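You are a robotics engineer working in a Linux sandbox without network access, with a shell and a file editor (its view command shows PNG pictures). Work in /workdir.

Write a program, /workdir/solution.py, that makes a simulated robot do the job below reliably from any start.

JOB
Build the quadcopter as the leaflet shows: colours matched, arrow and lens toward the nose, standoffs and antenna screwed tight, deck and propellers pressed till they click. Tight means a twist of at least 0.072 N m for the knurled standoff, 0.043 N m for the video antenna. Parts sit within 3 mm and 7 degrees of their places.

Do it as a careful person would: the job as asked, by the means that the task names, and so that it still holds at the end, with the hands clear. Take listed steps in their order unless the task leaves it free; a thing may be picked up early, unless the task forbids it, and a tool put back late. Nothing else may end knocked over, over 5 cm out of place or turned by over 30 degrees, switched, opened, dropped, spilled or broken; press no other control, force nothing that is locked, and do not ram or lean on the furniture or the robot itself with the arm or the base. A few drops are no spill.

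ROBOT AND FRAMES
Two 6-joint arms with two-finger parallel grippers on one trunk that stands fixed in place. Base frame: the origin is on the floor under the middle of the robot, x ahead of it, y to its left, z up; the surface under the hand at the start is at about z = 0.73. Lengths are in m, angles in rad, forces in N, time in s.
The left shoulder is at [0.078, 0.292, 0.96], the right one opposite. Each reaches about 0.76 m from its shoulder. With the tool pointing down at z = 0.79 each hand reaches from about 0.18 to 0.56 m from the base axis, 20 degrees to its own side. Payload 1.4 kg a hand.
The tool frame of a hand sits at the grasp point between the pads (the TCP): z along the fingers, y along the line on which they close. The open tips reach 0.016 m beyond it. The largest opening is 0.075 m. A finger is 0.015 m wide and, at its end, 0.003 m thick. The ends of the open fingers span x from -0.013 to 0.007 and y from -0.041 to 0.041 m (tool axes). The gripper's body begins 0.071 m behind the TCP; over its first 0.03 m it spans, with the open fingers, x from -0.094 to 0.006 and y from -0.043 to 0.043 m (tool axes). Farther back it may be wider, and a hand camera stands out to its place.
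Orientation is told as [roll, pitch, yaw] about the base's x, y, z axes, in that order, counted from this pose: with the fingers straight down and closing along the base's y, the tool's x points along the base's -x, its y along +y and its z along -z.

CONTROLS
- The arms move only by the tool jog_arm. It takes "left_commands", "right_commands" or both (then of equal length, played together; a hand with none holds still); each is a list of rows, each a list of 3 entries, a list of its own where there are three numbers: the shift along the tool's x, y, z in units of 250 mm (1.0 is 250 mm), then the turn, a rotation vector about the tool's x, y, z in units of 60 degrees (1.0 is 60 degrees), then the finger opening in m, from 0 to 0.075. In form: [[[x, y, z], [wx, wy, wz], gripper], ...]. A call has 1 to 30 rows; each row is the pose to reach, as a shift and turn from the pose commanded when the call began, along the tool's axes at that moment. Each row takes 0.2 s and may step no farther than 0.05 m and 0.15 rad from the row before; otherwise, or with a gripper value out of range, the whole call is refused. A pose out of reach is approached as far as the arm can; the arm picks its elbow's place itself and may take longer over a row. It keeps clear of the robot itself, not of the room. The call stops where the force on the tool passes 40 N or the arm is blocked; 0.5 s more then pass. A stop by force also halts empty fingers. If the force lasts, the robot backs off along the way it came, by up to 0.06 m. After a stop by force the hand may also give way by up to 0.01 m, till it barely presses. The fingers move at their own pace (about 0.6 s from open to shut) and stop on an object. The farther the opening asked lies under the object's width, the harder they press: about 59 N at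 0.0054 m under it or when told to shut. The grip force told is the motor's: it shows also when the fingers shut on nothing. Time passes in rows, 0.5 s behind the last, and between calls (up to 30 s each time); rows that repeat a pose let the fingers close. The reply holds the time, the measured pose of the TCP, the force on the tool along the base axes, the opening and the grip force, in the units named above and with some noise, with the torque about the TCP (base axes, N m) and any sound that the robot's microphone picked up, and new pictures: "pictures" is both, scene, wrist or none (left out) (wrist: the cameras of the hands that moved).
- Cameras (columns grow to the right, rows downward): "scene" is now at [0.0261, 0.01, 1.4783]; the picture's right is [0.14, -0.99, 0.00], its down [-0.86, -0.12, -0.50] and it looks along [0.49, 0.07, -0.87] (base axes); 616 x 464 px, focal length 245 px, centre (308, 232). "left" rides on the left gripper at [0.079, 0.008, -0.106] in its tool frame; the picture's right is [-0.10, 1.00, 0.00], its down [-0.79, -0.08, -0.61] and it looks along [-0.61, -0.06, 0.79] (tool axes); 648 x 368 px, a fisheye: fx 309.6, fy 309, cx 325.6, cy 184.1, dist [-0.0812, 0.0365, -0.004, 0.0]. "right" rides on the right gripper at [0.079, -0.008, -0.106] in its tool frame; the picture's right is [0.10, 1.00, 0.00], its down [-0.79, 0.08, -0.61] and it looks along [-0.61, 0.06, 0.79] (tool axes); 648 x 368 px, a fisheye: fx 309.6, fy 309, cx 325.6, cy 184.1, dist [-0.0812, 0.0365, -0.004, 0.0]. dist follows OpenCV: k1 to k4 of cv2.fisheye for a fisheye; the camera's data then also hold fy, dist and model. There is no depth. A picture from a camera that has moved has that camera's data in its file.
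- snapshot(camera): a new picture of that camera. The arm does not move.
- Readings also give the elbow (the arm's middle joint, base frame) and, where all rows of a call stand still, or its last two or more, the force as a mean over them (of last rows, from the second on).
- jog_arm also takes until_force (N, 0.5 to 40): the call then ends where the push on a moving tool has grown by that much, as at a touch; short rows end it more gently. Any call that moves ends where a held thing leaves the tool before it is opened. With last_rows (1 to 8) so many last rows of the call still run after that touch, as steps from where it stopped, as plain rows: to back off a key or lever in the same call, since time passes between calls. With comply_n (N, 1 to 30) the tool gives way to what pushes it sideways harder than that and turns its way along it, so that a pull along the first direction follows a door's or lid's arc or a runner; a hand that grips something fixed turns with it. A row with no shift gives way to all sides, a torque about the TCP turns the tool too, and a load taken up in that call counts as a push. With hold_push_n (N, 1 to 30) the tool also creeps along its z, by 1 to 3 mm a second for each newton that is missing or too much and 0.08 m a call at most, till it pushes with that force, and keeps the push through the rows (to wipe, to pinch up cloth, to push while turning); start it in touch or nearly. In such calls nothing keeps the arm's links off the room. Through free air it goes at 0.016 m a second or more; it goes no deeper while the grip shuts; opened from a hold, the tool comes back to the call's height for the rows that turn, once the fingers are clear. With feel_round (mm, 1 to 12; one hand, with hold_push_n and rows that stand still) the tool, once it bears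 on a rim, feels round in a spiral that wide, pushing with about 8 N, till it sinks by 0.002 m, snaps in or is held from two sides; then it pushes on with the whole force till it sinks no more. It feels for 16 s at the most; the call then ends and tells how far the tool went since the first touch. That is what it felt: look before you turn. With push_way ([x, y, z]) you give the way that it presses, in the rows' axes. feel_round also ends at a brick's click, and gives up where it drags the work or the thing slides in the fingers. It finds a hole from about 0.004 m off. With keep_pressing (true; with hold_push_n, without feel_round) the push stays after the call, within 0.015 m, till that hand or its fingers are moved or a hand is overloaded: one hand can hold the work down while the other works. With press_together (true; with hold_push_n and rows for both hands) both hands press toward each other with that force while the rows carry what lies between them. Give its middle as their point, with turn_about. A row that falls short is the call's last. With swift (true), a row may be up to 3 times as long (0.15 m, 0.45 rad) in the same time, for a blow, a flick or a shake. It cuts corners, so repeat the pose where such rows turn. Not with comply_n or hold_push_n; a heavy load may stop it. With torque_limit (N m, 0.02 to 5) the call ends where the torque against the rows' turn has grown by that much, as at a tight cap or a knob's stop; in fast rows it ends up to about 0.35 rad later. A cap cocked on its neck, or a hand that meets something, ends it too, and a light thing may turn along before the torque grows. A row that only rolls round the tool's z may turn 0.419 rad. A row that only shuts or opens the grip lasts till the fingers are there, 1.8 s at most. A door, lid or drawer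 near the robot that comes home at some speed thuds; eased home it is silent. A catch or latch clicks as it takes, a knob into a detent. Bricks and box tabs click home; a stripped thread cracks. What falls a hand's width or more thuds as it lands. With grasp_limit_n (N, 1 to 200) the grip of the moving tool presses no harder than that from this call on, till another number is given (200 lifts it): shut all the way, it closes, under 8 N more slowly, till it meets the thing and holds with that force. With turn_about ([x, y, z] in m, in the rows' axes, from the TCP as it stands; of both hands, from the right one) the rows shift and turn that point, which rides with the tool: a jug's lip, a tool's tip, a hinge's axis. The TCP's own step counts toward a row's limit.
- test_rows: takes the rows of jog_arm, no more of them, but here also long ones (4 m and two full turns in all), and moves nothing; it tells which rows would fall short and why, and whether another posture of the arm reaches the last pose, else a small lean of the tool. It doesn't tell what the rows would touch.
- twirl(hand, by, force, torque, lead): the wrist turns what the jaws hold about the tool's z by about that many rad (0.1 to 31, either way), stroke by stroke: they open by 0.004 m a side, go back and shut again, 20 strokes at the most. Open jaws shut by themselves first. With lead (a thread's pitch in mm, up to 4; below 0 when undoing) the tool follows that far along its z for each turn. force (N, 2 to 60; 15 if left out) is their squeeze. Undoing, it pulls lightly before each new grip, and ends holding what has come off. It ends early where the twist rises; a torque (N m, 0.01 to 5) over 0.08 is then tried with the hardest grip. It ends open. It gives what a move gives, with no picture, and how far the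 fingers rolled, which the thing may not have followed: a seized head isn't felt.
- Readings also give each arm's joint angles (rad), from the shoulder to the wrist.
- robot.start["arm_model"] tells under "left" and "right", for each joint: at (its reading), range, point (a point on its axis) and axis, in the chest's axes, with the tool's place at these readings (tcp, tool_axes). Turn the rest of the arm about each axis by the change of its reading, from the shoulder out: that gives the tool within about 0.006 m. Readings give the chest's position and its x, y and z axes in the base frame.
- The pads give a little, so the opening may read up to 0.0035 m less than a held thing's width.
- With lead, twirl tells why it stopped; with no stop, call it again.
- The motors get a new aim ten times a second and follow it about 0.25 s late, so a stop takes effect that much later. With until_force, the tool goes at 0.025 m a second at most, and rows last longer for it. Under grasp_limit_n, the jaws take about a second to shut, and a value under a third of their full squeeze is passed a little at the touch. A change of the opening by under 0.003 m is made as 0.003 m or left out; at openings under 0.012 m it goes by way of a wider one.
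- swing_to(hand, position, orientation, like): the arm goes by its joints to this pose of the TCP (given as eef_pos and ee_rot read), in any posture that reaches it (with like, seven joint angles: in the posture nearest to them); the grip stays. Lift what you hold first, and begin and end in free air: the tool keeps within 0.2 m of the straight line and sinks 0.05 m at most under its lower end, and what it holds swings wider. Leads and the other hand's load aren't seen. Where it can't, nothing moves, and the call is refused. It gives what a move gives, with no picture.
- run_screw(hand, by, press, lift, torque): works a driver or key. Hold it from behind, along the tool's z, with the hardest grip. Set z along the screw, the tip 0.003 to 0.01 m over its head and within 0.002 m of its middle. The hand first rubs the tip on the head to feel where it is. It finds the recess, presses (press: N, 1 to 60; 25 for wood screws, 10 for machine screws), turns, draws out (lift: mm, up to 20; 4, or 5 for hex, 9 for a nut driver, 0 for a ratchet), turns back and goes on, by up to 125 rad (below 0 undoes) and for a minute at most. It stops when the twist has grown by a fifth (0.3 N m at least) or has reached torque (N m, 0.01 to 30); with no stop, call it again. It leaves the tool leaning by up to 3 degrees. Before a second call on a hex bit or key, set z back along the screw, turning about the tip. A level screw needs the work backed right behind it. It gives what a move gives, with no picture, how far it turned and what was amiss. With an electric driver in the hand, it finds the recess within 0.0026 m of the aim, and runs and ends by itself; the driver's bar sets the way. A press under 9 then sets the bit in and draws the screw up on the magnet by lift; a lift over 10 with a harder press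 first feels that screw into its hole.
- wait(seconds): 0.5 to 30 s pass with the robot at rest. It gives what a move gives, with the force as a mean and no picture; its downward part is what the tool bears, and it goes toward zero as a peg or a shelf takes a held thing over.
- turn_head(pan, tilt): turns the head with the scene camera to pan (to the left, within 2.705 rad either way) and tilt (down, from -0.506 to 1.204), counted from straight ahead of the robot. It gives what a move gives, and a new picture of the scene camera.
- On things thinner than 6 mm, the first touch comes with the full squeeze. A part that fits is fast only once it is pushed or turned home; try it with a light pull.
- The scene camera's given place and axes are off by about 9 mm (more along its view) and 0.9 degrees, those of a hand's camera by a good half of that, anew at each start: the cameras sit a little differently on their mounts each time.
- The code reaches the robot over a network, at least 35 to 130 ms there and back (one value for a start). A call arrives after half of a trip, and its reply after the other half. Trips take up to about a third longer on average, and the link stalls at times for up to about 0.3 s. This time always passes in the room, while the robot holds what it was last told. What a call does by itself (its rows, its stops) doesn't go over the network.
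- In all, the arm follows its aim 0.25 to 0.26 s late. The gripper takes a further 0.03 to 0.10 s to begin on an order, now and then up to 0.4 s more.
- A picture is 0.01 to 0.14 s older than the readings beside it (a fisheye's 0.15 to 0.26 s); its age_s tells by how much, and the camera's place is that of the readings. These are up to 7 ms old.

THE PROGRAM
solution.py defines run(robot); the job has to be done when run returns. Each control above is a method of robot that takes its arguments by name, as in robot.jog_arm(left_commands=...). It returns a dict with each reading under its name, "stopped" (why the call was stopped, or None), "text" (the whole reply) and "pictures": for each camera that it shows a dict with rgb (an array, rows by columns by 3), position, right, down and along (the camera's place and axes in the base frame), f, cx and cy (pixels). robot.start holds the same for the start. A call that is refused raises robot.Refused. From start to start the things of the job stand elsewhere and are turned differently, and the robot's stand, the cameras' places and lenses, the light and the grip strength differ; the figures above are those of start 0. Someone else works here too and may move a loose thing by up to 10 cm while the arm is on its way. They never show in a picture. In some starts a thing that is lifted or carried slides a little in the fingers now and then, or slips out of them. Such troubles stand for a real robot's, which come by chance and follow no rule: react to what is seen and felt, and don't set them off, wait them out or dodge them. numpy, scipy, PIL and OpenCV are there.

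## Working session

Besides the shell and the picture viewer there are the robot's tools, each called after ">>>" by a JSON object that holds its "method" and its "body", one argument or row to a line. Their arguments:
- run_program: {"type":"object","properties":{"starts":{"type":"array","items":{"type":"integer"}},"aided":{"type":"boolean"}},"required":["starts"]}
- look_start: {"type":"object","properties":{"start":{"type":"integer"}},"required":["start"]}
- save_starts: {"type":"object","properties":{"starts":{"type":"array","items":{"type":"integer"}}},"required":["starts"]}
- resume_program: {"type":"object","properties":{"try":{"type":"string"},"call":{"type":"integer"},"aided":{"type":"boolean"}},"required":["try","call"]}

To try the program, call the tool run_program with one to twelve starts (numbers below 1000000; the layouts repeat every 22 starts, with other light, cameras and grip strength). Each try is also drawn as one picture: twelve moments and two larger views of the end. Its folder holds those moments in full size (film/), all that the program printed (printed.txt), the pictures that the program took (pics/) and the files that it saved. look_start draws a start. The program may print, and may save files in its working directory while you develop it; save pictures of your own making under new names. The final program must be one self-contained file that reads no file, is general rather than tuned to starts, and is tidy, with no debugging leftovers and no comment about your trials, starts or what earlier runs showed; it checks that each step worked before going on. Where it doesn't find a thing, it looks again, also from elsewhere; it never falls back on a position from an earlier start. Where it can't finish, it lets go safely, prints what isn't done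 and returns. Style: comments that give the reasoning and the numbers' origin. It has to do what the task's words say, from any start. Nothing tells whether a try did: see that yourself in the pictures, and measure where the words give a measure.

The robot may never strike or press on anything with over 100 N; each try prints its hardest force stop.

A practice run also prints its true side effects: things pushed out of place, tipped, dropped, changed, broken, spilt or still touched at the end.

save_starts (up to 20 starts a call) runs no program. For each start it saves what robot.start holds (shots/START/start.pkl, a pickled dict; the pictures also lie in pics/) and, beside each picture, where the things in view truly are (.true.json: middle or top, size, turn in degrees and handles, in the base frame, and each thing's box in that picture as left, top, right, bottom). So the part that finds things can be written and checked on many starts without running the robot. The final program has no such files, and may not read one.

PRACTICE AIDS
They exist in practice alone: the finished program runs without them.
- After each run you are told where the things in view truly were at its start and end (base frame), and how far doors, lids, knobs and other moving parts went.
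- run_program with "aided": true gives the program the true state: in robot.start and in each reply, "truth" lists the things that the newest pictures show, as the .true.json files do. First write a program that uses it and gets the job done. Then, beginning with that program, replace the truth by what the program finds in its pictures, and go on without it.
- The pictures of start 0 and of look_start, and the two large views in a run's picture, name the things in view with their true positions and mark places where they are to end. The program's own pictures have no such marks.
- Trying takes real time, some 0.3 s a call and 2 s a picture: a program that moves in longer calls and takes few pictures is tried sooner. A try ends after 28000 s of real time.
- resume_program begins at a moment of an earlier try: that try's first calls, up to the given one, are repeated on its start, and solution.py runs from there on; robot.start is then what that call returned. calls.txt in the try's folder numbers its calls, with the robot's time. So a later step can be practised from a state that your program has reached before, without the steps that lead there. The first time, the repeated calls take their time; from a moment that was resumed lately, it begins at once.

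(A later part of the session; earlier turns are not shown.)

```bash
cd /workdir; cat src/c_parts.py src/d_arm.py
```

```text
# ---------------------------------------------------------------------------
# The things of the job, measured in close pictures (mm). Each has z up as it
# is built in; the frame's nose, the arrow and the lens point along y.
# ---------------------------------------------------------------------------

DIAGONALS = [np.pi / 4 + k * np.pi / 2 for k in range(4)]
PATCHES = ["red", "blue", "red", "blue"]
STUD, PEG, PIN, MOTOR = 33.94, 16.97, 18.38, 127.3  # from the frame's middle, along a diagonal
BED = 14.3  # the frame's upper face
# The leaflet is an A3 sheet; the middles of its figures and of its blank spots, leftward and upward.
LEAFLET_LEAN = rot_y(30 * DEG)
FIGURES = [(164, 219), (-159, 222), (164, 120), (83, 132), (4, 132), (-78, 125), (-159, 130), (165, 36), (42, 50), (-119, 46)]
BLANKS = [(102, 78), (-18, 78), (102, 18), (-18, 18), (-60, 46), (-180, 46), (192, 18), (138, 18), (110, 156), (32, 156),
          (-24, 156), (108, 106), (56, 106), (-22, 106), (-130, 282), (-180, 282), (-60, 20), (-180, 76)]


def fourfold(*solids):
    return [turned(solid, rot_z(a)) for a in DIAGONALS for solid in solids]


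def post(x, r, z0, z1, paint="steel"):
    return lathe(x, 0, [(r, z0), (r, z1 - 1), (r - 1, z1)], paint, 12)


def hole(x, r, z):
    return rod(x, 0, r, z, z + 0.05, "hole", 12)


def frame_solids():
    body = [(s * x, t * y) for s in (1, -1) for t in (1, -1) for x, y in ((32, 34), (18, 42.5))]
    solids = [prism(body, BED - 3, BED, "black"), box(-18, 18, -88, 78, BED - 3, BED, "black")]
    solids += [turned(box(10, 38.2, -6.15, 6.15, BED, BED + 0.1, paint), rot_z(a))
               for a, paint in zip(DIAGONALS, PATCHES)]
    solids += fourfold(post(STUD, 2, BED, BED + 16.5), post(PEG, 1.6, BED, BED + 6.3),
                       rod(34.5, 0, 5.7, 0, BED - 3, "hole"))
    solids += [box(-11.6, 11.6, y - 4.7, y + 4.7, 0, BED - 3, "hole") for y in (64, -72)]
    solids += fence(12, 49, 73, 2.5, BED, BED + 9, "orange")[:3] + [box(-12, 12, 73, 75.5, BED, BED + 4.3, "orange")]
    solids += fence(14, -63, -45, 2.5, BED, BED + 8, "orange")
    return solids + [rod(0, -79, 6, BED, BED + 4, "brass"), rod(0, -79, 2.7, BED + 4, BED + 10, "brass", 12)]


def motor_arm_solids(paint):
    """Along x, with the origin where the frame's middle will be."""
    top = BED + 5.2
    return [box(11, MOTOR, -7.95, 7.95, BED, top, "black"), rod(MOTOR, 0, 14.9, BED - 0.3, top - 0.3, "black", 24),
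            rod(MOTOR, 0, 13.4, top - 0.3, 24, "hole", 24),
            lathe(MOTOR, 0, [(13.7, 24), (13.7, 37), (11.5, 39.1)], paint, 24), post(MOTOR, 2, 39.1, 47),
            box(71.9, 84.2, -8.4, 8.4, BED - 0.45, top + 0.45, paint), hole(PEG, 2.2, top), hole(STUD, 2.2, top),
            lathe(MOTOR, 0, [(8.5, -0.3), (11.1, BED - 0.3)], "hole")]


def propeller_solids(paint, twist):
    blade = np.array([(x, s * w, 3.44 + s * w * twist + d) for x, w in ((5.6, 4.1), (27.7, 8), (50, 5.9), (62, 1.95))
                      for s in (1, -1) for d in (-0.6, 0.6)]), paint
    return [lathe(0, 0, [(6.55, 0), (6.55, 12), (5.6, 15.2), (3.1, 17.3)], paint), blade, turned(blade, rot_z(np.pi))]


def battery_solids():
    e = 1.6
    body = [(s * (15 - a), t * (30 - b), z) for s in (1, -1) for t in (1, -1)
            for a, b, d in ((0, e, e), (e, 0, e), (e, e, 0)) for z in (d, 27.3 - d)]
    return [(np.array(body), "pack"), box(-11.2, 11.2, -23.4, 23.4, 27.3, 27.4, "print")]


def power_board_solids():
    chips = [box(x - 2.4, x + 2.4, y - 2, y + 2, 8.8, 8.9, "chip") for x in (-7, 0, 7) for y in (-13, -5, 5, 13)]
    pads = [box(x - 2.1, x + 2.1, -9.5, 9.5, 8.8, 8.9, "pad") for x in (-15.6, 15.6)]
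    return [box(-18, 18, -18, 18, 0, 7.4, "slate"), box(-18, 18, -18, 18, 7.4, 8.8, "green")] + chips + pads + fourfold(hole(PIN, 1.75, 8.8))


def finger_solids(side):
    """One finger in the tool's axes, with its pad at y = 0."""
    kink = [(-25.8, 0.6, -9), (-25.8, 3.6, -9), (6, 0.5, -9), (6, 6.5, -9)]
    tip = [(x, y, z) for x, z in ((-7.4, 16), (4.5, 16), (6, 14)) for y in (0.4, 2.7)]
    back = [(-48, 0.9, -39.2), (-48, 11, -39.2), (-48, 2.4, -60), (-48, 22, -60)]
    root = [(5.7, 0.7, -60), (6.8, 22.9, -51), (6, 25.8, -60)]
    slide = [(x, y, z) for x, z in ((-62, -47), (-95, -54), (-95, -66), (-48, -66)) for y in (0, 20)]
    return [turned((np.array(points, float) * [1, side, 1], "finger"), rot_y(0.5 * DEG), (0.3, 0, 0))
            for points in (tip + kink, kink + back + root, back + slide)]


SHAPES = {
    "frame": Shape(frame_solids()),
    "red arm": Shape(motor_arm_solids("red")),
    "blue arm": Shape(motor_arm_solids("blue")),
    "clamp plate": Shape([box(-29, 29, -29, 29, 0, 3, "grey")] + fourfold(hole(STUD, 2.2, 3), rod(PIN, 0, 1.3, 3, 25.5, "steel", 12))),
    "standoff": Shape([lathe(0, 0, [(5.2, 0), (6, 8), (6, 22), (5.2, 30)], "brass"), post(0, 2, 30, 36), hole(0, 2.2, -0.05)]),
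    "power board": Shape(power_board_solids()),
    "flight controller": Shape([box(-18, 18, -18, 18, 0, 11.5, "purple"), box(-3.5, 3.5, -15, 1, 11.5, 11.6, "label"),
                                prism([(-9.8, 1), (9.8, 1), (0, 15.4)], 11.5, 11.6, "label")] + fourfold(hole(PIN, 1.8, 11.5))),
    "receiver": Shape([box(-13, 13, -8, 8, 0, 19, "yellow")]),
    "nose camera": Shape([box(-11, 11, -11, 11, 0, 22.4, "white"), turned(rod(0, 0, 6.4, 11, 22.3, "hole"), rot_x(-np.pi / 2), (0, 0, 12.5))]),
    "antenna": Shape([lathe(0, 0, [(6, 0), (6, 8), (3.3, 10.7)], "brass"), rod(0, 0, 2.25, 10.7, 54.3, "black", 12),
                      lathe(0, 0, [(6, 54.3), (7.5, 55.8), (7.5, 70.8), (6, 72.3)], "teal")]),
    "deck": Shape([box(-29, 29, -35, 35, 0, 3, "black")] + fence(15.8, -31, 31, 3, 3, 12.6, "orange") + fourfold(hole(STUD, 2.75, 3))),
    "battery": Shape(battery_solids()),
    "red propeller": Shape(propeller_solids("red", 0.32)),
    "blue propeller": Shape(propeller_solids("blue", -0.32)),
    "bar": Shape([box(-111.5, 111.5, -12.5, 12.5, 0, 11.5, "white")], 2.5),
    "stand": Shape([box(-102.5, 102.5, -35, 35, 0, 2, "white")] + [box(x - 20.5, x + 20.5, -20.5, 20.5, 2, 11, "white") for x in (-57, 57)], 2.5),
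    "rack": Shape([box(-113, 113, -20, 20, 0, 2, "white")] + [rod(46 * k, 0, 1.5, 2, 8, "white", 6) for k in range(-2, 3)], 2.5),
    "leaflet": Shape([turned(box(0, 1, -210, 210, 0, 297, "white"), LEAFLET_LEAN)], 8),
    "table": Shape([box(-352, 352, -510, 510, -25, 0, "table")], 8),
}
# The things and their numbers, those that are easiest to tell first.
KINDS = {"frame": 1, "red arm": 2, "blue arm": 2, "red propeller": 2, "blue propeller": 2, "deck": 1,
         "flight controller": 1, "power board": 1, "receiver": 1, "battery": 1, "antenna": 1, "standoff": 4,
         "clamp plate": 1, "stand": 1, "bar": 1, "rack": 1, "nose camera": 1}
FIXED = ("stand", "bar", "rack", "leaflet")
LANDMARKS = ("frame", "red propeller", "blue propeller", "power board", "receiver", "battery")
SYMMETRY = {"clamp plate": 4, "power board": 2, "receiver": 2, "battery": 2, "deck": 2, "red propeller": 2,
            "blue propeller": 2, "standoff": 16, "antenna": 16, "stand": 2, "bar": 2, "rack": 2}
# In how many turns each is tried once it is found, as its outline from above hardly tells them apart.
TURNS = {"frame": 2, "flight controller": 4, "power board": 2, "receiver": 6, "nose camera": 12, "battery": 4}
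# Where things go: what bears them, their places on it (mm), and from how far above these they are guided.
CORNERS = [(STUD * np.cos(a), STUD * np.sin(a)) for a in DIAGONALS]
SEATS = {
    "red arm": ("frame", [pose(rot_z(a)) for a in DIAGONALS[::2]], 16.5),
    "blue arm": ("frame", [pose(rot_z(a)) for a in DIAGONALS[1::2]], 16.5),
    "clamp plate": ("frame", [pose(None, (0, 0, 19.5 * MM))], 11.3),
    "standoff": ("frame", [pose(None, np.array([x, y, 22.5]) * MM) for x, y in CORNERS], 8.3),
    "power board": ("clamp plate", [pose(None, (0, 0, 3 * MM))], 22.5),
    "flight controller": ("clamp plate", [pose(None, (0, 0, 11.8 * MM))], 13.7),
    "receiver": ("frame", [pose(None, np.array([0, -54, BED]) * MM)], 8),
    "nose camera": ("frame", [pose(None, np.array([0, 61, BED]) * MM)], 9),
    "antenna": ("frame", [pose(None, np.array([0, -79, BED + 4]) * MM)], 6),
    "deck": ("frame", [pose(None, (0, 0, 52.5 * MM))], 6),
    "battery": ("deck", [pose(None, (0, 0, 3 * MM))], 9.6),
    "red propeller": ("red arm", [pose(None, np.array([MOTOR, 0, 39.1]) * MM)], 8),
    "blue propeller": ("blue arm", [pose(None, np.array([MOTOR, 0, 39.1]) * MM)], 8),
}
FINGERS = [Shape(finger_solids(side), 1.5) for side in (1, -1)]
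PALM = Shape([box(-94, 7, -44, 44, -84, -61, "finger"), rod(-44, 0, 30, -198, -84, "finger")], 8)
for _finger in FINGERS:  # only the free ends are true enough to be fitted
    _finger.rank[(_finger.points[:, 2] < -0.05) | (_finger.points[:, 0] < -0.04)] = np.inf


# ---------------------------------------------------------------------------
# The arms. Links and joint ranges are those of robot.start["arm_model"].
# ---------------------------------------------------------------------------

JOINT_LOW = np.array([-2.583, -1.536, 0.035, -1.536, 0.035, -2.059])
JOINT_HIGH = np.array([3.019, 2.059, 3.054, 1.536, 3.107, 2.059])
LINKS = np.array([(0.02, 0, 0), (0, 0, 0.264), (-0.06, 0, 0.245), (0, 0, 0.074), (0.044, 0, 0.1663)])
# The weights (N) that each joint bears: of the elbow, the two parts of the wrist, and the hand.
WEIGHTS = np.triu(np.ones((6, 4)), -1)[[0, 1, 2, 3, 4, 4]] * (12.3, 4.9, 3.9, 6.9)
# How far a joint trails its aim while it moves (rad): its friction over its stiffness (N m/rad).
# A joint sticks and slips, so a step finer than FINEST does more harm than good.
TRAIL = np.array([0.004, 0.012, 0.005, 0.004, 0.004, 0.003])
STIFFNESS = np.array([80, 80, 80, 10, 10, 10])
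FINEST = np.array([0.0012, 0.0008, 0.001, 0.0015, 0.0025, 0.003])
WIDEST = 0.075
DOWN = np.diag([-1.0, 1.0, -1.0])  # the tool's axes with the fingers straight down
BALLS = np.r_[np.full(12, 0.042), 0.072, 0.042, 0.042]  # radii


class Arm:
    """The kinematics of one arm, its readings, and what it was last told."""

    def __init__(self, name, reply):
        self.name = name
        self.side = 1 if name == "right" else -1
        self.base = np.array([0.06, -0.3 * self.side, 0.96])
        self.parked = np.array([-0.1 if name == "right" else -0.5, 0.1, 1.7, 1.25, np.pi / 2, 0])
        self.read(reply)
        self.aim, self.opening = self.q.copy(), min(self.gap, WIDEST)
        self.astray = False  # whether the robot has changed its aim by itself

    def chain(self, q):
        """Points on the six joint axes, the axes, and the tool's pose."""
        A = rot_z(self.side * q[..., 0])
        p = self.base + A @ LINKS[0]
        points, axes = [self.base + 0 * p], [self.side * A[..., 2]]
        for k in (1, 2, 3):
            points.append(p)
            axes.append(A[..., 1])
            A = A @ rot_y(q[..., k])
            p = p + A @ LINKS[k]
        B = A @ rot_x(self.side * (q[..., 4] - np.pi / 2)) @ rot_z(self.side * q[..., 5])
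        axes += [self.side * A[..., 0], self.side * B[..., 2]]
        return np.stack(points + [p, p], axis=-2), np.stack(axes, axis=-2), pose(B, p + B @ LINKS[4])

    def forward(self, q):
        return self.chain(q)[2]

    def jacobian(self, q, point):
        points, axes, _ = self.chain(q)
        return np.vstack([np.cross(axes, point - points).T, axes.T])

    def loads(self, q):
        """Roughly, the torques of the arm's weight, taken to sit at the elbow, the wrist and the hand."""
        points, axes, T = self.chain(q)
        masses = np.concatenate([points[..., 2:5, :], (T @ (-0.03, 0, -0.1, 1))[..., None, :3]], axis=-2)
        moments = WEIGHTS @ masses - WEIGHTS.sum(axis=1)[:, None] * points
        return moments[..., 0] * axes[..., 1] - moments[..., 1] * axes[..., 0]

    def balls(self, q):
        """The middles of balls that cover the arm from the shoulder to the wrist, then the palm, the camera and the fingers."""
        points, axes, T = self.chain(q)
        shoulder, elbow, fourth, wrist = (points[..., k, :] for k in (1, 2, 3, 4))
        links = [a + (b - a) * k / 4 for a, b in ((shoulder, elbow), (elbow, fourth)) for k in range(4)]
        hand = [(T @ (x, 0, z, 1))[..., :3] for x, z in ((-0.044, -0.085), (0.07, -0.113), (-0.01, -0.02))]
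        return np.stack([shoulder - 0.06 * UP] + links + [fourth, wrist, wrist - 0.063 * self.side * axes[..., 4, :]] + hand, axis=-2)

    def inverse(self, T):
        """The elbow-up joint angles for a tool pose; out of reach, the elbow is straight."""
        wrist = T[..., :3, 3] - T[..., :3, :3] @ LINKS[4] - self.base
        heading = np.arctan2(wrist[..., 1], wrist[..., 0])
        M = rot_z(-heading) @ T[..., :3, :3]
        pitch = np.arctan2(M[..., 0, 2], M[..., 2, 2]) % (2 * np.pi)
        out = np.hypot(wrist[..., 0], wrist[..., 1]) - LINKS[0, 0] - LINKS[3, 2] * np.sin(pitch)
        up = wrist[..., 2] - LINKS[3, 2] * np.cos(pitch)
        a, b = LINKS[1, 2], np.hypot(LINKS[2, 0], LINKS[2, 2])
        bend = np.arccos(np.clip((out * out + up * up - a * a - b * b) / (2 * a * b), -1, 1))
        shoulder = np.arctan2(out, up) - np.arctan2(b * np.sin(bend), a + b * np.cos(bend))
        elbow = bend + np.arctan2(-LINKS[2, 0], LINKS[2, 2])
        return np.stack([self.side * heading, shoulder, elbow, pitch - shoulder - elbow,
                         np.pi / 2 - self.side * np.arcsin(np.clip(M[..., 1, 2], -1, 1)),
                         self.side * np.arctan2(M[..., 1, 0], M[..., 1, 1])], axis=-1)

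    def read(self, reply):
        """The joints read in steps of 1.5 mrad; the TCP's place, given to 0.1 mm, refines them."""
        q = np.delete(reply[self.name + "_joint angles"], 2)
        p = self.forward(q)[:3, 3]
        J = self.jacobian(q, p)[:3]
        miss = np.array(reply[self.name + "_eef_pos"]) - p
        self.q = q + J.T @ np.linalg.solve(J @ J.T + np.eye(3) * 0.1 ** 2, miss)
        self.gap = reply[self.name + "_finger_gap"]
        self.squeeze = reply[self.name + "_finger_force"]
        self.force = np.array(reply.get(self.name + "_mean force") or reply[self.name + "_ft_force"])
        self.torque = np.array(reply[self.name + "_wrist_torque"])

    def aims_along(self, path):
        """Aims that draw each joint along the path against its friction; one that is there is left alone."""
        aims, aim, at = [], self.q, self.q
        for q in path:
            moves = np.abs(q - at) > FINEST
            aim = np.where(moves, q + np.sign(q - at) * TRAIL, aim)
            at = np.where(moves, q, at)
            aims.append(aim)
        return aims

    def learn(self, step):
        """The robot doesn't tell its aim, but in free air that lies just ahead of each joint's last step."""
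        aim = np.where(np.abs(step) < 0.003, np.clip(self.aim, self.q - TRAIL, self.q + TRAIL), self.q + np.sign(step) * TRAIL)
        self.aim = self.aim + (0.8 if self.astray else 0.3) * (aim - self.aim)
        self.astray = False

    def fill(self, aims):
        """The aims with more between them, so that no row passes 0.05 m or 0.15 rad."""
        rows, last = [], self.aim
        for aim in np.clip(aims, JOINT_LOW + 0.01, JOINT_HIGH - 0.01):
            for n in range(1, 200):
                between = np.linspace(last, aim, n + 1)
                poses = self.forward(between)
                steps = np.array([step_between(A, B) for A, B in zip(poses, poses[1:])]).reshape(-1, 2, 3)
                if (np.linalg.norm(steps, axis=2) < (0.048, 0.144)).all():
                    break
            rows += list(between[1:])
            last = aim
        return rows

    def rows(self, aims, opening):
        poses = inv(self.forward(self.aim)) @ self.forward(np.array(aims))
        return [[(T[:3, 3] / 0.25).tolist(), (vector_of(T[:3, :3]) / (60 * DEG)).tolist(), float(opening)]
                for T in poses]
```

```bash
cd /workdir; cat src/e_belief.py src/f_see.py
```

```text
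# ---------------------------------------------------------------------------
# One Kalman filter holds the errors of everything that is not known exactly:
# the joints' zeros, the cameras' mounts, and the pose of each thing relative to
# what carries it. So every picture improves the hands' calibration as well.
# ---------------------------------------------------------------------------

TABLE = 0.73


def spread(xy, z, tilt, yaw):
    """A pose's covariance from standard deviations in mm and degrees."""
    return np.diag(np.array([xy * MM, xy * MM, z * MM, tilt * DEG, tilt * DEG, yaw * DEG]) ** 2)


def lever(by):
    """Takes a small motion to the same motion told at a point that lies so far off."""
    A = np.eye(6)
    A[:3, 3:] = np.cross(np.eye(3), by).T
    return A


def twice(R):
    return np.kron(np.eye(2), R)


class Belief:
    def __init__(self):
        self.P = np.zeros((0, 0))
        self.bodies = []

    def enter(self, body, covariance):
        n, m = len(self.P), len(covariance)
        self.P = np.pad(self.P, (0, m))
        self.P[n:, n:] = covariance
        self.bodies.append(body)
        return slice(n, n + m)

    def update(self, H, information, pull):
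        """Takes in a measurement of H x, given as its information matrix and vector."""
        PH = self.P @ H.T
        gain = PH @ np.linalg.inv(np.eye(len(H)) + information @ H @ PH)
        P = self.P - gain @ information @ PH.T
        self.P = (P + P.T) / 2
        step = gain @ pull
        for body in self.bodies:
            body.correct(step[body.index])

    def save(self):
        return self.P.copy(), [dict(vars(body)) for body in self.bodies]

    def restore(self, saved):
        self.P = saved[0].copy()
        for body, state in zip(self.bodies, saved[1]):
            vars(body).update(state)

    def transform(self, index, rows):
        """The errors at index become rows times all the errors."""
        self.P[index] = rows @ self.P
        self.P[:, index] = self.P @ rows.T


class Body:
    """Something rigid that stands in the room (parent None) or is carried by another body."""

    def __init__(self, belief, parent, local, covariance):
        self.belief, self.parent, self.local = belief, parent, local
        self.index = belief.enter(self, covariance)

    @property
    def pose(self):
        return self.local if self.parent is None else self.parent.pose @ self.local

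    def correct(self, step):
        self.local = moved(self.local, step)

    def axes(self):
        return np.eye(6) if self.parent is None else twice(self.parent.pose[:3, :3])

    def motion(self, point):
        """How the errors move this body, at that point and in base axes."""
        H = np.zeros((6, len(self.belief.P))) if self.parent is None else self.parent.motion(point)
        H[:, self.index] += lever(point - self.pose[:3, 3]) @ self.axes()
        return H

    def attach(self, parent):
        T = self.pose
        H = self.motion(T[:3, 3]) - (0 if parent is None else parent.motion(T[:3, 3]))
        self.parent, self.local = parent, T if parent is None else inv(parent.pose) @ T
        self.belief.transform(self.index, self.axes().T @ H)

    def loosen(self, covariance):
        """It may have moved by that much, in base axes."""
        self.belief.P[self.index, self.index] += self.axes().T @ covariance @ self.axes()

    def put(self, parent, T, covariance):
        """Forgets what was known of the pose."""
        self.parent, self.local = parent, T if parent is None else inv(parent.pose) @ T
        self.belief.P[self.index] = 0
        self.belief.P[:, self.index] = 0
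        self.loosen(covariance)


class Thing(Body):
    def __init__(self, belief, kind):
        super().__init__(belief, None, np.eye(4), np.zeros((6, 6)))
        self.kind, self.shape = kind, SHAPES[kind]
        self.found = self.built = False
        self.quality = self.stud = 0.0

    @property
    def middle(self):
        return apply(self.pose, self.shape.middle)

    def pieces(self):
        return [(self.shape, self.pose)]


# The hand cameras' nominal mounts, as the task gives them.
def mount_of(side):
    R = rot_z(-side * 5.6 * DEG) @ rot_y(-37.75 * DEG) @ rot_z(np.pi / 2)
    return pose(R, (0.0795, -side * 0.0078, -0.106))


class Hand:
    """Where a hand truly is. Its arm's readings leave out the joints' zeros, how they bend under
    the arm's weight, the shoulder's true place, and a little sway that changes with the posture.
    The sizes of these come from comparing pictures of known things with the readings."""

    BENDING = np.array([0.0009, 0.003, 0.017, 0.010])  # rad for each N m, joints 2 to 5
    DOUBT = np.diag(np.r_[np.array([0.4, 0.4, 0.4, 2, 1.5, 2]) * DEG, 0.0003, 0.001, 0.008, 0.008] ** 2)
    SWAY = spread(0.6, 0.6, 0.2, 0.2)

    def __init__(self, belief, arm):
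        self.belief, self.arm, self.name = belief, arm, arm.name
        self.shoulder = Body(belief, None, pose(rot_y(-0.016), arm.base), spread(5, 4, 0.15, 0))
        self.errors = np.r_[np.zeros(6), self.BENDING, np.zeros(6)]
        self.index = belief.enter(self, block_diag(self.DOUBT, self.SWAY))
        self.q, self.gap = arm.q, arm.gap
        self.correct(0)
        self.camera = Body(belief, self, mount_of(arm.side), spread(4, 4, 0.4, 0.4))
        self.white = self.held = None

    def correct(self, step):
        self.errors = self.errors + step
        self.pose = self.pose_at(self.q)

    def slack(self, q):
        """How the errors change the joint angles."""
        return np.c_[np.eye(6), np.diag(self.arm.loads(q))[:, 1:5]]

    def offsets(self, q):
        return self.errors[:6] + self.arm.loads(q) * np.r_[0, self.errors[6:10], 0]

    def pose_at(self, q):
        T = self.arm.forward(q + self.offsets(q))
        return moved(self.shoulder.local @ shifted(T, -self.arm.base), self.errors[10:])

    def joints_for(self, T):
        """The readings at which the tool is truly at T."""
        q = self.arm.inverse(shifted(inv(self.shoulder.local) @ moved(T, -self.errors[10:]), self.arm.base))
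        return q - self.offsets(q - self.offsets(q))

    def motion(self, point):
        H, slack = self.shoulder.motion(point), self.slack(self.q)
        H[:, self.index] = np.c_[self.arm.jacobian(self.q + slack @ self.errors[:10], point) @ slack,
                                 lever(point - self.pose[:3, 3])]
        return H

    def stand(self, q, gap):
        travel = norm(q - self.q)
        self.q, self.gap = q, gap
        keep = np.exp(-travel / 3 - (travel / 0.6) ** 2)
        sway = slice(self.index.stop - 6, self.index.stop)
        self.belief.P[sway] *= keep
        self.belief.P[:, sway] *= keep
        self.belief.P[sway, sway] += (1 - keep ** 2) * self.SWAY
        self.correct(np.r_[np.zeros(10), (keep - 1) * self.errors[10:]])

    def pieces(self):
        fingers = [(shape, self.pose @ pose(None, (0, side * self.gap / 2, 0))) for shape, side in zip(FINGERS, (1, -1))]
        return fingers + [(PALM, self.pose)]


# ---------------------------------------------------------------------------
# Pictures, and fitting a shape's edges to them.
# ---------------------------------------------------------------------------

TONES = np.array(list(PAINTS.values()))
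GOOD, FAIR = 0.5, 0.42  # a fit's quality; true fits come to 0.6 to 0.9, false ones mostly under 0.4
SHARPEN_HUE = np.array([1, 2, 2], np.float32)  # hue tells things apart better than brightness: shadows lack it


class Lens:
    """A fisheye after OpenCV's model."""

    def __init__(self, data):
        self.f, self.centre, self.k = np.array([data["f"], data["fy"]]), np.array([data["cx"], data["cy"]]), data["dist"]
        self.rows, self.columns = data["rgb"].shape[:2]
        self.grid = np.stack(np.meshgrid(np.arange(2, self.columns, 4), np.arange(2, self.rows, 4)), axis=-1) - 0.5
        flat = (self.grid - self.centre) / self.f
        angles = np.linspace(0, 1.5, 200)
        off = np.interp(np.linalg.norm(flat, axis=2), self.bent(angles), angles)[..., None]
        self.rays = np.concatenate([unit(flat) * np.sin(off), np.cos(off)], axis=2)

    def bent(self, t):
        return t * (1 + t * t * (self.k[0] + t * t * (self.k[1] + t * t * self.k[2])))

    def project(self, P):
        r = np.hypot(P[..., 0], P[..., 1]) + 1e-12
        scale = self.bent(np.minimum(np.arctan2(r, P[..., 2]), 1.5)) / r
        return np.stack([P[..., k] * scale * float(self.f[k]) + float(self.centre[k]) for k in (0, 1)], axis=-1)

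    def shows(self, uv):
        """Some lenses draw a dark circle just beyond 305 px."""
        u, v = uv[..., 0] - float(self.centre[0]), uv[..., 1] - float(self.centre[1])
        return (np.abs(uv[..., 1] - self.rows / 2) < self.rows / 2 - 3) & (u * u + v * v < 305 ** 2)


def sample(image, uv, how=cv2.INTER_LINEAR):
    uv = uv.astype(np.float32)
    return cv2.remap(image, uv[..., 0], uv[..., 1], how, borderMode=cv2.BORDER_REPLICATE)


def opponent(rgb):
    return cv2.transform(rgb, np.array([[1 / 3, 1 / 3, 1 / 3], [1, -1, 0], [0, 1, -1]], np.float32))


class Picture:
    """A hand camera's picture, with its colours relative to the table's around each pixel."""

    def __init__(self, hand, data):
        self.hand, self.q, self.gap = hand, hand.q, hand.gap
        self.rgb, self.lens = data["rgb"], Lens(data)
        self.small = cv2.resize(self.rgb.astype(np.float32), self.lens.grid.shape[1::-1], interpolation=cv2.INTER_AREA) + 1
        self.masks, self.beside = {}, []
        self.recall()

    def recall(self):
        """Sets the belief's hand where it was for this picture."""
        self.hand.stand(self.q, self.gap)
        self.camera = self.hand.camera.pose
        self.eye, self.back = self.camera[:3, 3], inv(self.camera)

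    def project(self, points):
        return self.lens.project(apply(self.back, points))

    def covered(self, pieces):
        """Where these pieces are in the picture."""
        mask = np.zeros(self.rgb.shape[:2], np.uint8)
        for shape, T in pieces:
            for hull in shape.hulls:
                P = apply(self.back @ T, hull)
                P = P[P[:, 2] > 0.3 * np.linalg.norm(P, axis=1)]
                if len(P) > 2:
                    cv2.fillConvexPoly(mask, cv2.convexHull(np.rint(self.lens.project(P)).astype(np.int32)), 1)
        return mask

    def free(self):
        """Where the hands hide nothing."""
        if "free" not in self.masks:
            self.masks["free"] = 1 - cv2.dilate(self.covered(self.hand.pieces() + self.beside), np.ones((7, 7), np.uint8))
        return self.masks["free"]

    def bare(self, near, far, wide):
        """Which cells of the small picture look past the hand at that part of the table."""
        rays = self.lens.rays @ self.camera[:3, :3].T
        at = self.eye + rays * ((self.eye[2] - TABLE) / np.maximum(-rays[..., 2:], 1e-3))
        hand = cv2.dilate(self.covered(self.hand.pieces())[2::4, 2::4], np.ones((3, 3), np.uint8))
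        return (hand == 0) & self.lens.shows(self.lens.grid) & (at[..., 0] > near) & (at[..., 0] < far) & (np.abs(at[..., 1]) < wide)

    def develop(self):
        """Evens out colour cast, exposure and soft shadows by the pixels of the table's hue."""
        small = opponent(self.small / self.hand.white)
        level = np.log(small[..., 0])
        weight = self.bare(0.15, 0.95, 0.6) * np.exp(-(np.hypot(small[..., 1], small[..., 2]) / small[..., 0] / 0.045) ** 2) + 1e-6
        order = np.argsort(level, axis=None)
        field = level.flat[order[np.searchsorted(np.cumsum(weight.flat[order]), weight.sum() / 2)]]
        for reach, tolerance in ((14, 0.45), (5, 0.25)):
            w = weight * np.exp(-((level - field) / tolerance) ** 2 / 2)
            field = field + cv2.GaussianBlur(w * (level - field), (0, 0), reach) / (cv2.GaussianBlur(w, (0, 0), reach) + 0.02)
        field = cv2.resize(np.exp(field).astype(np.float32), self.rgb.shape[1::-1])
        colour = opponent(self.rgb / self.hand.white / field[..., None])
        self.colour = np.dstack([cv2.GaussianBlur(colour[..., 0], (0, 0), 0.6), cv2.GaussianBlur(colour[..., 1:], (0, 0), 0.9)])
        self.level = np.log(self.colour[..., 0] + 0.05)
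        self.hue = self.colour[..., 1:] / (self.colour[..., :1] + 0.25)
        self.bare_odds = self.density(0)
        return self

    def density(self, paint):
        top, side, sd, a, b, along, across = TONES[paint].astype(np.float32)
        turn = np.arctan2(b, a)
        off = cv2.transform(self.hue, np.c_[rot_z(-turn)[:2, :2], [-np.hypot(a, b), 0]] / [[along], [across]])
        light = (self.level - np.clip(self.level, min(top, side), max(top, side))) / sd
        return (1 + (light ** 2 + off[..., 0] ** 2 + off[..., 1] ** 2) / 8) ** -5.5 / ((sd + abs(top - side) / 2.5) * along * across)

    def likeness(self, paint):
        """How surely each pixel has that paint rather than the table's or some other, from 0 to 1."""
        if paint not in self.masks:
            odds = self.density(paint)
            self.masks[paint] = odds / (odds + (2 * self.bare_odds if paint else 0) + 6)
        return self.masks[paint]


def tone(paint, normal):
    """The colour expected of a face, and its spread."""
    top, side, sd, a, b, along, across = TONES[paint].T
    level = np.exp(np.where(paint == 0, top, side + (top - side) * np.clip(normal[:, 2], 0, 1)))
    return np.c_[level - 0.05, a * (level + 0.2), b * (level + 0.2)], np.c_[sd * level, along * (level + 0.2), along * (level + 0.2)]


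def clearness(step):
    """How well a step in colour of that size stands out from the grain."""
    return step ** 2 / (step ** 2 + 0.09 ** 2)


class Outline:
    """The edges of some pieces that a picture should show, as points about 3 px apart."""

    def __init__(self, picture, pieces, others, apart=3.0):
        f = picture.lens.f[0]
        points, normals = [], []
        for shape, T in pieces:
            P = apply(T, shape.points)
            distance = np.linalg.norm(P - picture.eye, axis=1)
            ray = (P - picture.eye) / distance[:, None]
            facing = np.einsum("nkj,nj->nk", shape.sides, ray @ T[:3, :3]) < 0
            across = np.cross(ray, shape.tangents @ T[:3, :3].T)
            length = np.linalg.norm(across, axis=1)
            keep = ((facing[:, 0] != facing[:, 1]) | (shape.sharp & facing[:, 0])) & (length > 0.25)
            keep &= shape.rank < shape.spacing * length * f / distance / apart
            points.append(P[keep])
            normals.append(across[keep] / length[keep, None])
        P, across = np.vstack(points), np.vstack(normals)
        keep = picture.lens.shows(picture.project(P))
        P, across = P[keep], across[keep]
        distance = np.linalg.norm(P - picture.eye, axis=1)
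        ray = (P - picture.eye) / distance[:, None]
        # Rays to either side tell which paints meet at each point, and whether it is hidden.
        self.steps = np.array([0, -0.9, 0.9, -2.5, 2.5])
        rays = unit(ray + across * self.steps[:, None, None] / f).reshape(-1, 3)
        own = cast(pieces, picture.eye, rays)
        rest = cast(others, picture.eye, rays)
        mine = own[0] < rest[0]
        depth, paint = (np.where(mine, a, b).reshape(5, -1) for a, b in zip(own[:2], rest[:2]))
        normal = np.where(mine[:, None], own[2], rest[2]).reshape(5, -1, 3)
        differ = (paint[1] != paint[2]) | (((normal[1] * normal[2]).sum(axis=1) < 0.7) & (paint[1] != PAINT_NO["finger"]))
        keep = (depth[0] > distance - 0.0004) & differ & mine.reshape(5, -1)[1:3].any(axis=0)
        self.points, self.paint, self.mine = P[keep], paint[:, keep], mine.reshape(5, -1)[:, keep]
        self.gain = across[keep] * f / distance[keep, None]
        self.uv = picture.project(self.points)
        self.way = picture.project(self.points + across[keep] * distance[keep, None] / f) - self.uv
        (a, da), (b, db) = tone(paint[1, keep], normal[1, keep]), tone(paint[2, keep], normal[2, keep])
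        self.contrast, self.doubt = b - a, np.hypot(da, db) + 0.02

    def __len__(self):
        return len(self.points)

    def slopes(self, centre):
        """Pixels across each edge for a small motion told at centre."""
        return np.c_[self.gain, np.cross(self.points - centre, self.gain)]

    def scan(self, picture, reach):
        """Looks along each point's normal for steps in colour of the kind expected there."""
        offsets = np.arange(-reach - 1, reach + 1.01, 0.5)
        colour = sample(picture.colour, self.uv[:, None] + self.way[:, None] * offsets[:, None], cv2.INTER_CUBIC)
        step = colour[:, 4:] - colour[:, :-4]
        size = np.linalg.norm(step * SHARPEN_HUE, axis=2)
        seen, due = step / self.doubt[:, None], (self.contrast / self.doubt)[:, None]
        share = np.clip((seen * due).sum(axis=2) / ((due * due).sum(axis=2) + 1e-6), 0.3, 1.1)
        odd = ((seen - share[..., None] * due) ** 2).sum(axis=2) / share ** 2
        low, mid, high = size[:, :-2], size[:, 1:-1], size[:, 2:]
        self.offsets = offsets[3:-3] + np.clip(0.25 * (low - high) / np.minimum(low - 2 * mid + high, -1e-6), -0.25, 0.25)
        self.worth = ((mid >= low) & (mid > high)) * clearness(mid) * (0.05 + 0.95 / (1 + (odd[:, 1:-1] / 6) ** 2))
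        self.brighter = np.sign(step[:, 1:-1, 0])

    def nearest(self, expected, sigma):
        """The best step near the expected offsets: where it is, its weight, and on which side it is brighter."""
        worth = self.worth * np.exp(-0.5 * ((self.offsets - expected[:, None]) / sigma) ** 2)
        best = np.arange(len(self)), worth.argmax(axis=1)
        return self.offsets[best], worth[best], self.brighter[best]

    def agreement(self, picture, shifts):
        """How well the paints beside the edges agree with the picture, for each shift in pixels."""
        score, total = np.zeros(len(shifts)), 1e-9
        for own in (True, False):
            for paint in np.unique(self.paint[3:][self.mine[3:] == own]):
                k, i = np.nonzero((self.paint[3:] == paint) & (self.mine[3:] == own))
                uv = (self.uv[i] + self.way[i] * self.steps[3 + k, None])[::len(i) // 80 + 1]
                weight = np.sqrt(len(i)) * (1 if own else 0.6)
                score += weight * sample(picture.likeness(paint), uv + shifts[:, None]).mean(axis=1)
                total += weight
        return score / total


class Fit:
    """The pose of a rigid set of pieces in one picture, sought from T within the covariance S."""

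    def __init__(self, picture, pieces, others, T, S):
        self.quality = self.support = self.paints = 0.0
        self.count, self.pose, self.shifted = 0, T, False
        local = [(shape, inv(T) @ where) for shape, where in pieces]

        def outline(apart=3.0):
            return Outline(picture, [(shape, self.pose @ where) for shape, where in local], others, apart)

        edges = outline()
        if len(edges) < 10:
            return
        J = edges.slopes(T[:3, 3])
        doubt = np.sqrt(np.percentile(((J @ S) * J).sum(axis=1), 80))
        if doubt > 1.5:
            self.pose = self.slid(picture, edges, S)
        prior = np.linalg.inv(S + spread(0.2, 0.2, 0.2, 0.2))
        rounds = [(4, 3, 2.2), (2.2, 1.6, 1.2)] if doubt > 1.5 else [(2.2, 1.6, 1.2)]
        for sigmas in rounds + [(1.2, 0.9, 0.8, 0.8)]:
            edges = outline()
            if len(edges) < 10:
                return
            edges.scan(picture, int(2 * sigmas[0] + 2))
            J, before, x = edges.slopes(self.pose[:3, 3]), step_between(T, self.pose), np.zeros(6)
            for sigma in sigmas:
                offset, weight, brighter = edges.nearest(J @ x, sigma)
                # Blur in a picture with gamma moves all edges a little toward their dark or bright side.
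                K = np.c_[J, brighter]
                A, b = (K.T * weight) @ K / (0.7 * sigma) ** 2, (K.T * weight) @ offset / (0.7 * sigma) ** 2
                A[6, 6] += 1 / 0.2 ** 2
                self.bias = b[6] / A[6, 6]
                A, b = A[:6, :6] - np.outer(A[:6, 6], A[:6, 6]) / A[6, 6], b[:6] - A[:6, 6] * b[6] / A[6, 6]
                x = np.linalg.solve(A + prior, b - prior @ before)
            self.pose = moved(self.pose, x)
        self.information, self.pull = A, b + A @ before
        self.count, self.edges = len(edges), edges
        due = clearness(0.7 * np.linalg.norm(edges.contrast * SHARPEN_HUE, axis=1))
        self.support = float(np.minimum(edges.nearest(J @ x, 1.0)[1], due) @ due / (due @ due))
        self.paints = float(edges.agreement(picture, np.zeros((1, 2)))[0])
        self.quality = np.sqrt(self.support * self.paints)

    def slid(self, picture, edges, S):
        """The pose after the likeliest shift across the line of sight."""
        middle = edges.points.mean(axis=0)
        flow = (picture.project(middle + np.eye(3) * 1e-4) - picture.project(middle)).T @ lever(middle - self.pose[:3, 3])[:3] / 1e-4
        C = flow @ S @ flow.T
        reach = min(3 * np.sqrt(C.diagonal().max()), 60)
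        shifts = np.stack(np.meshgrid(*[np.linspace(-reach, reach, 2 * int(reach / 2.5) + 3)] * 2), axis=-1).reshape(-1, 2)
        cost = ((shifts @ np.linalg.inv(C)) * shifts).sum(axis=1)
        shifts, cost = shifts[cost < 11], cost[cost < 11]
        best = shifts[np.argmax(edges.agreement(picture, shifts) - 0.006 * cost)]
        return moved(self.pose, S @ flow.T @ np.linalg.solve(C, best))
```

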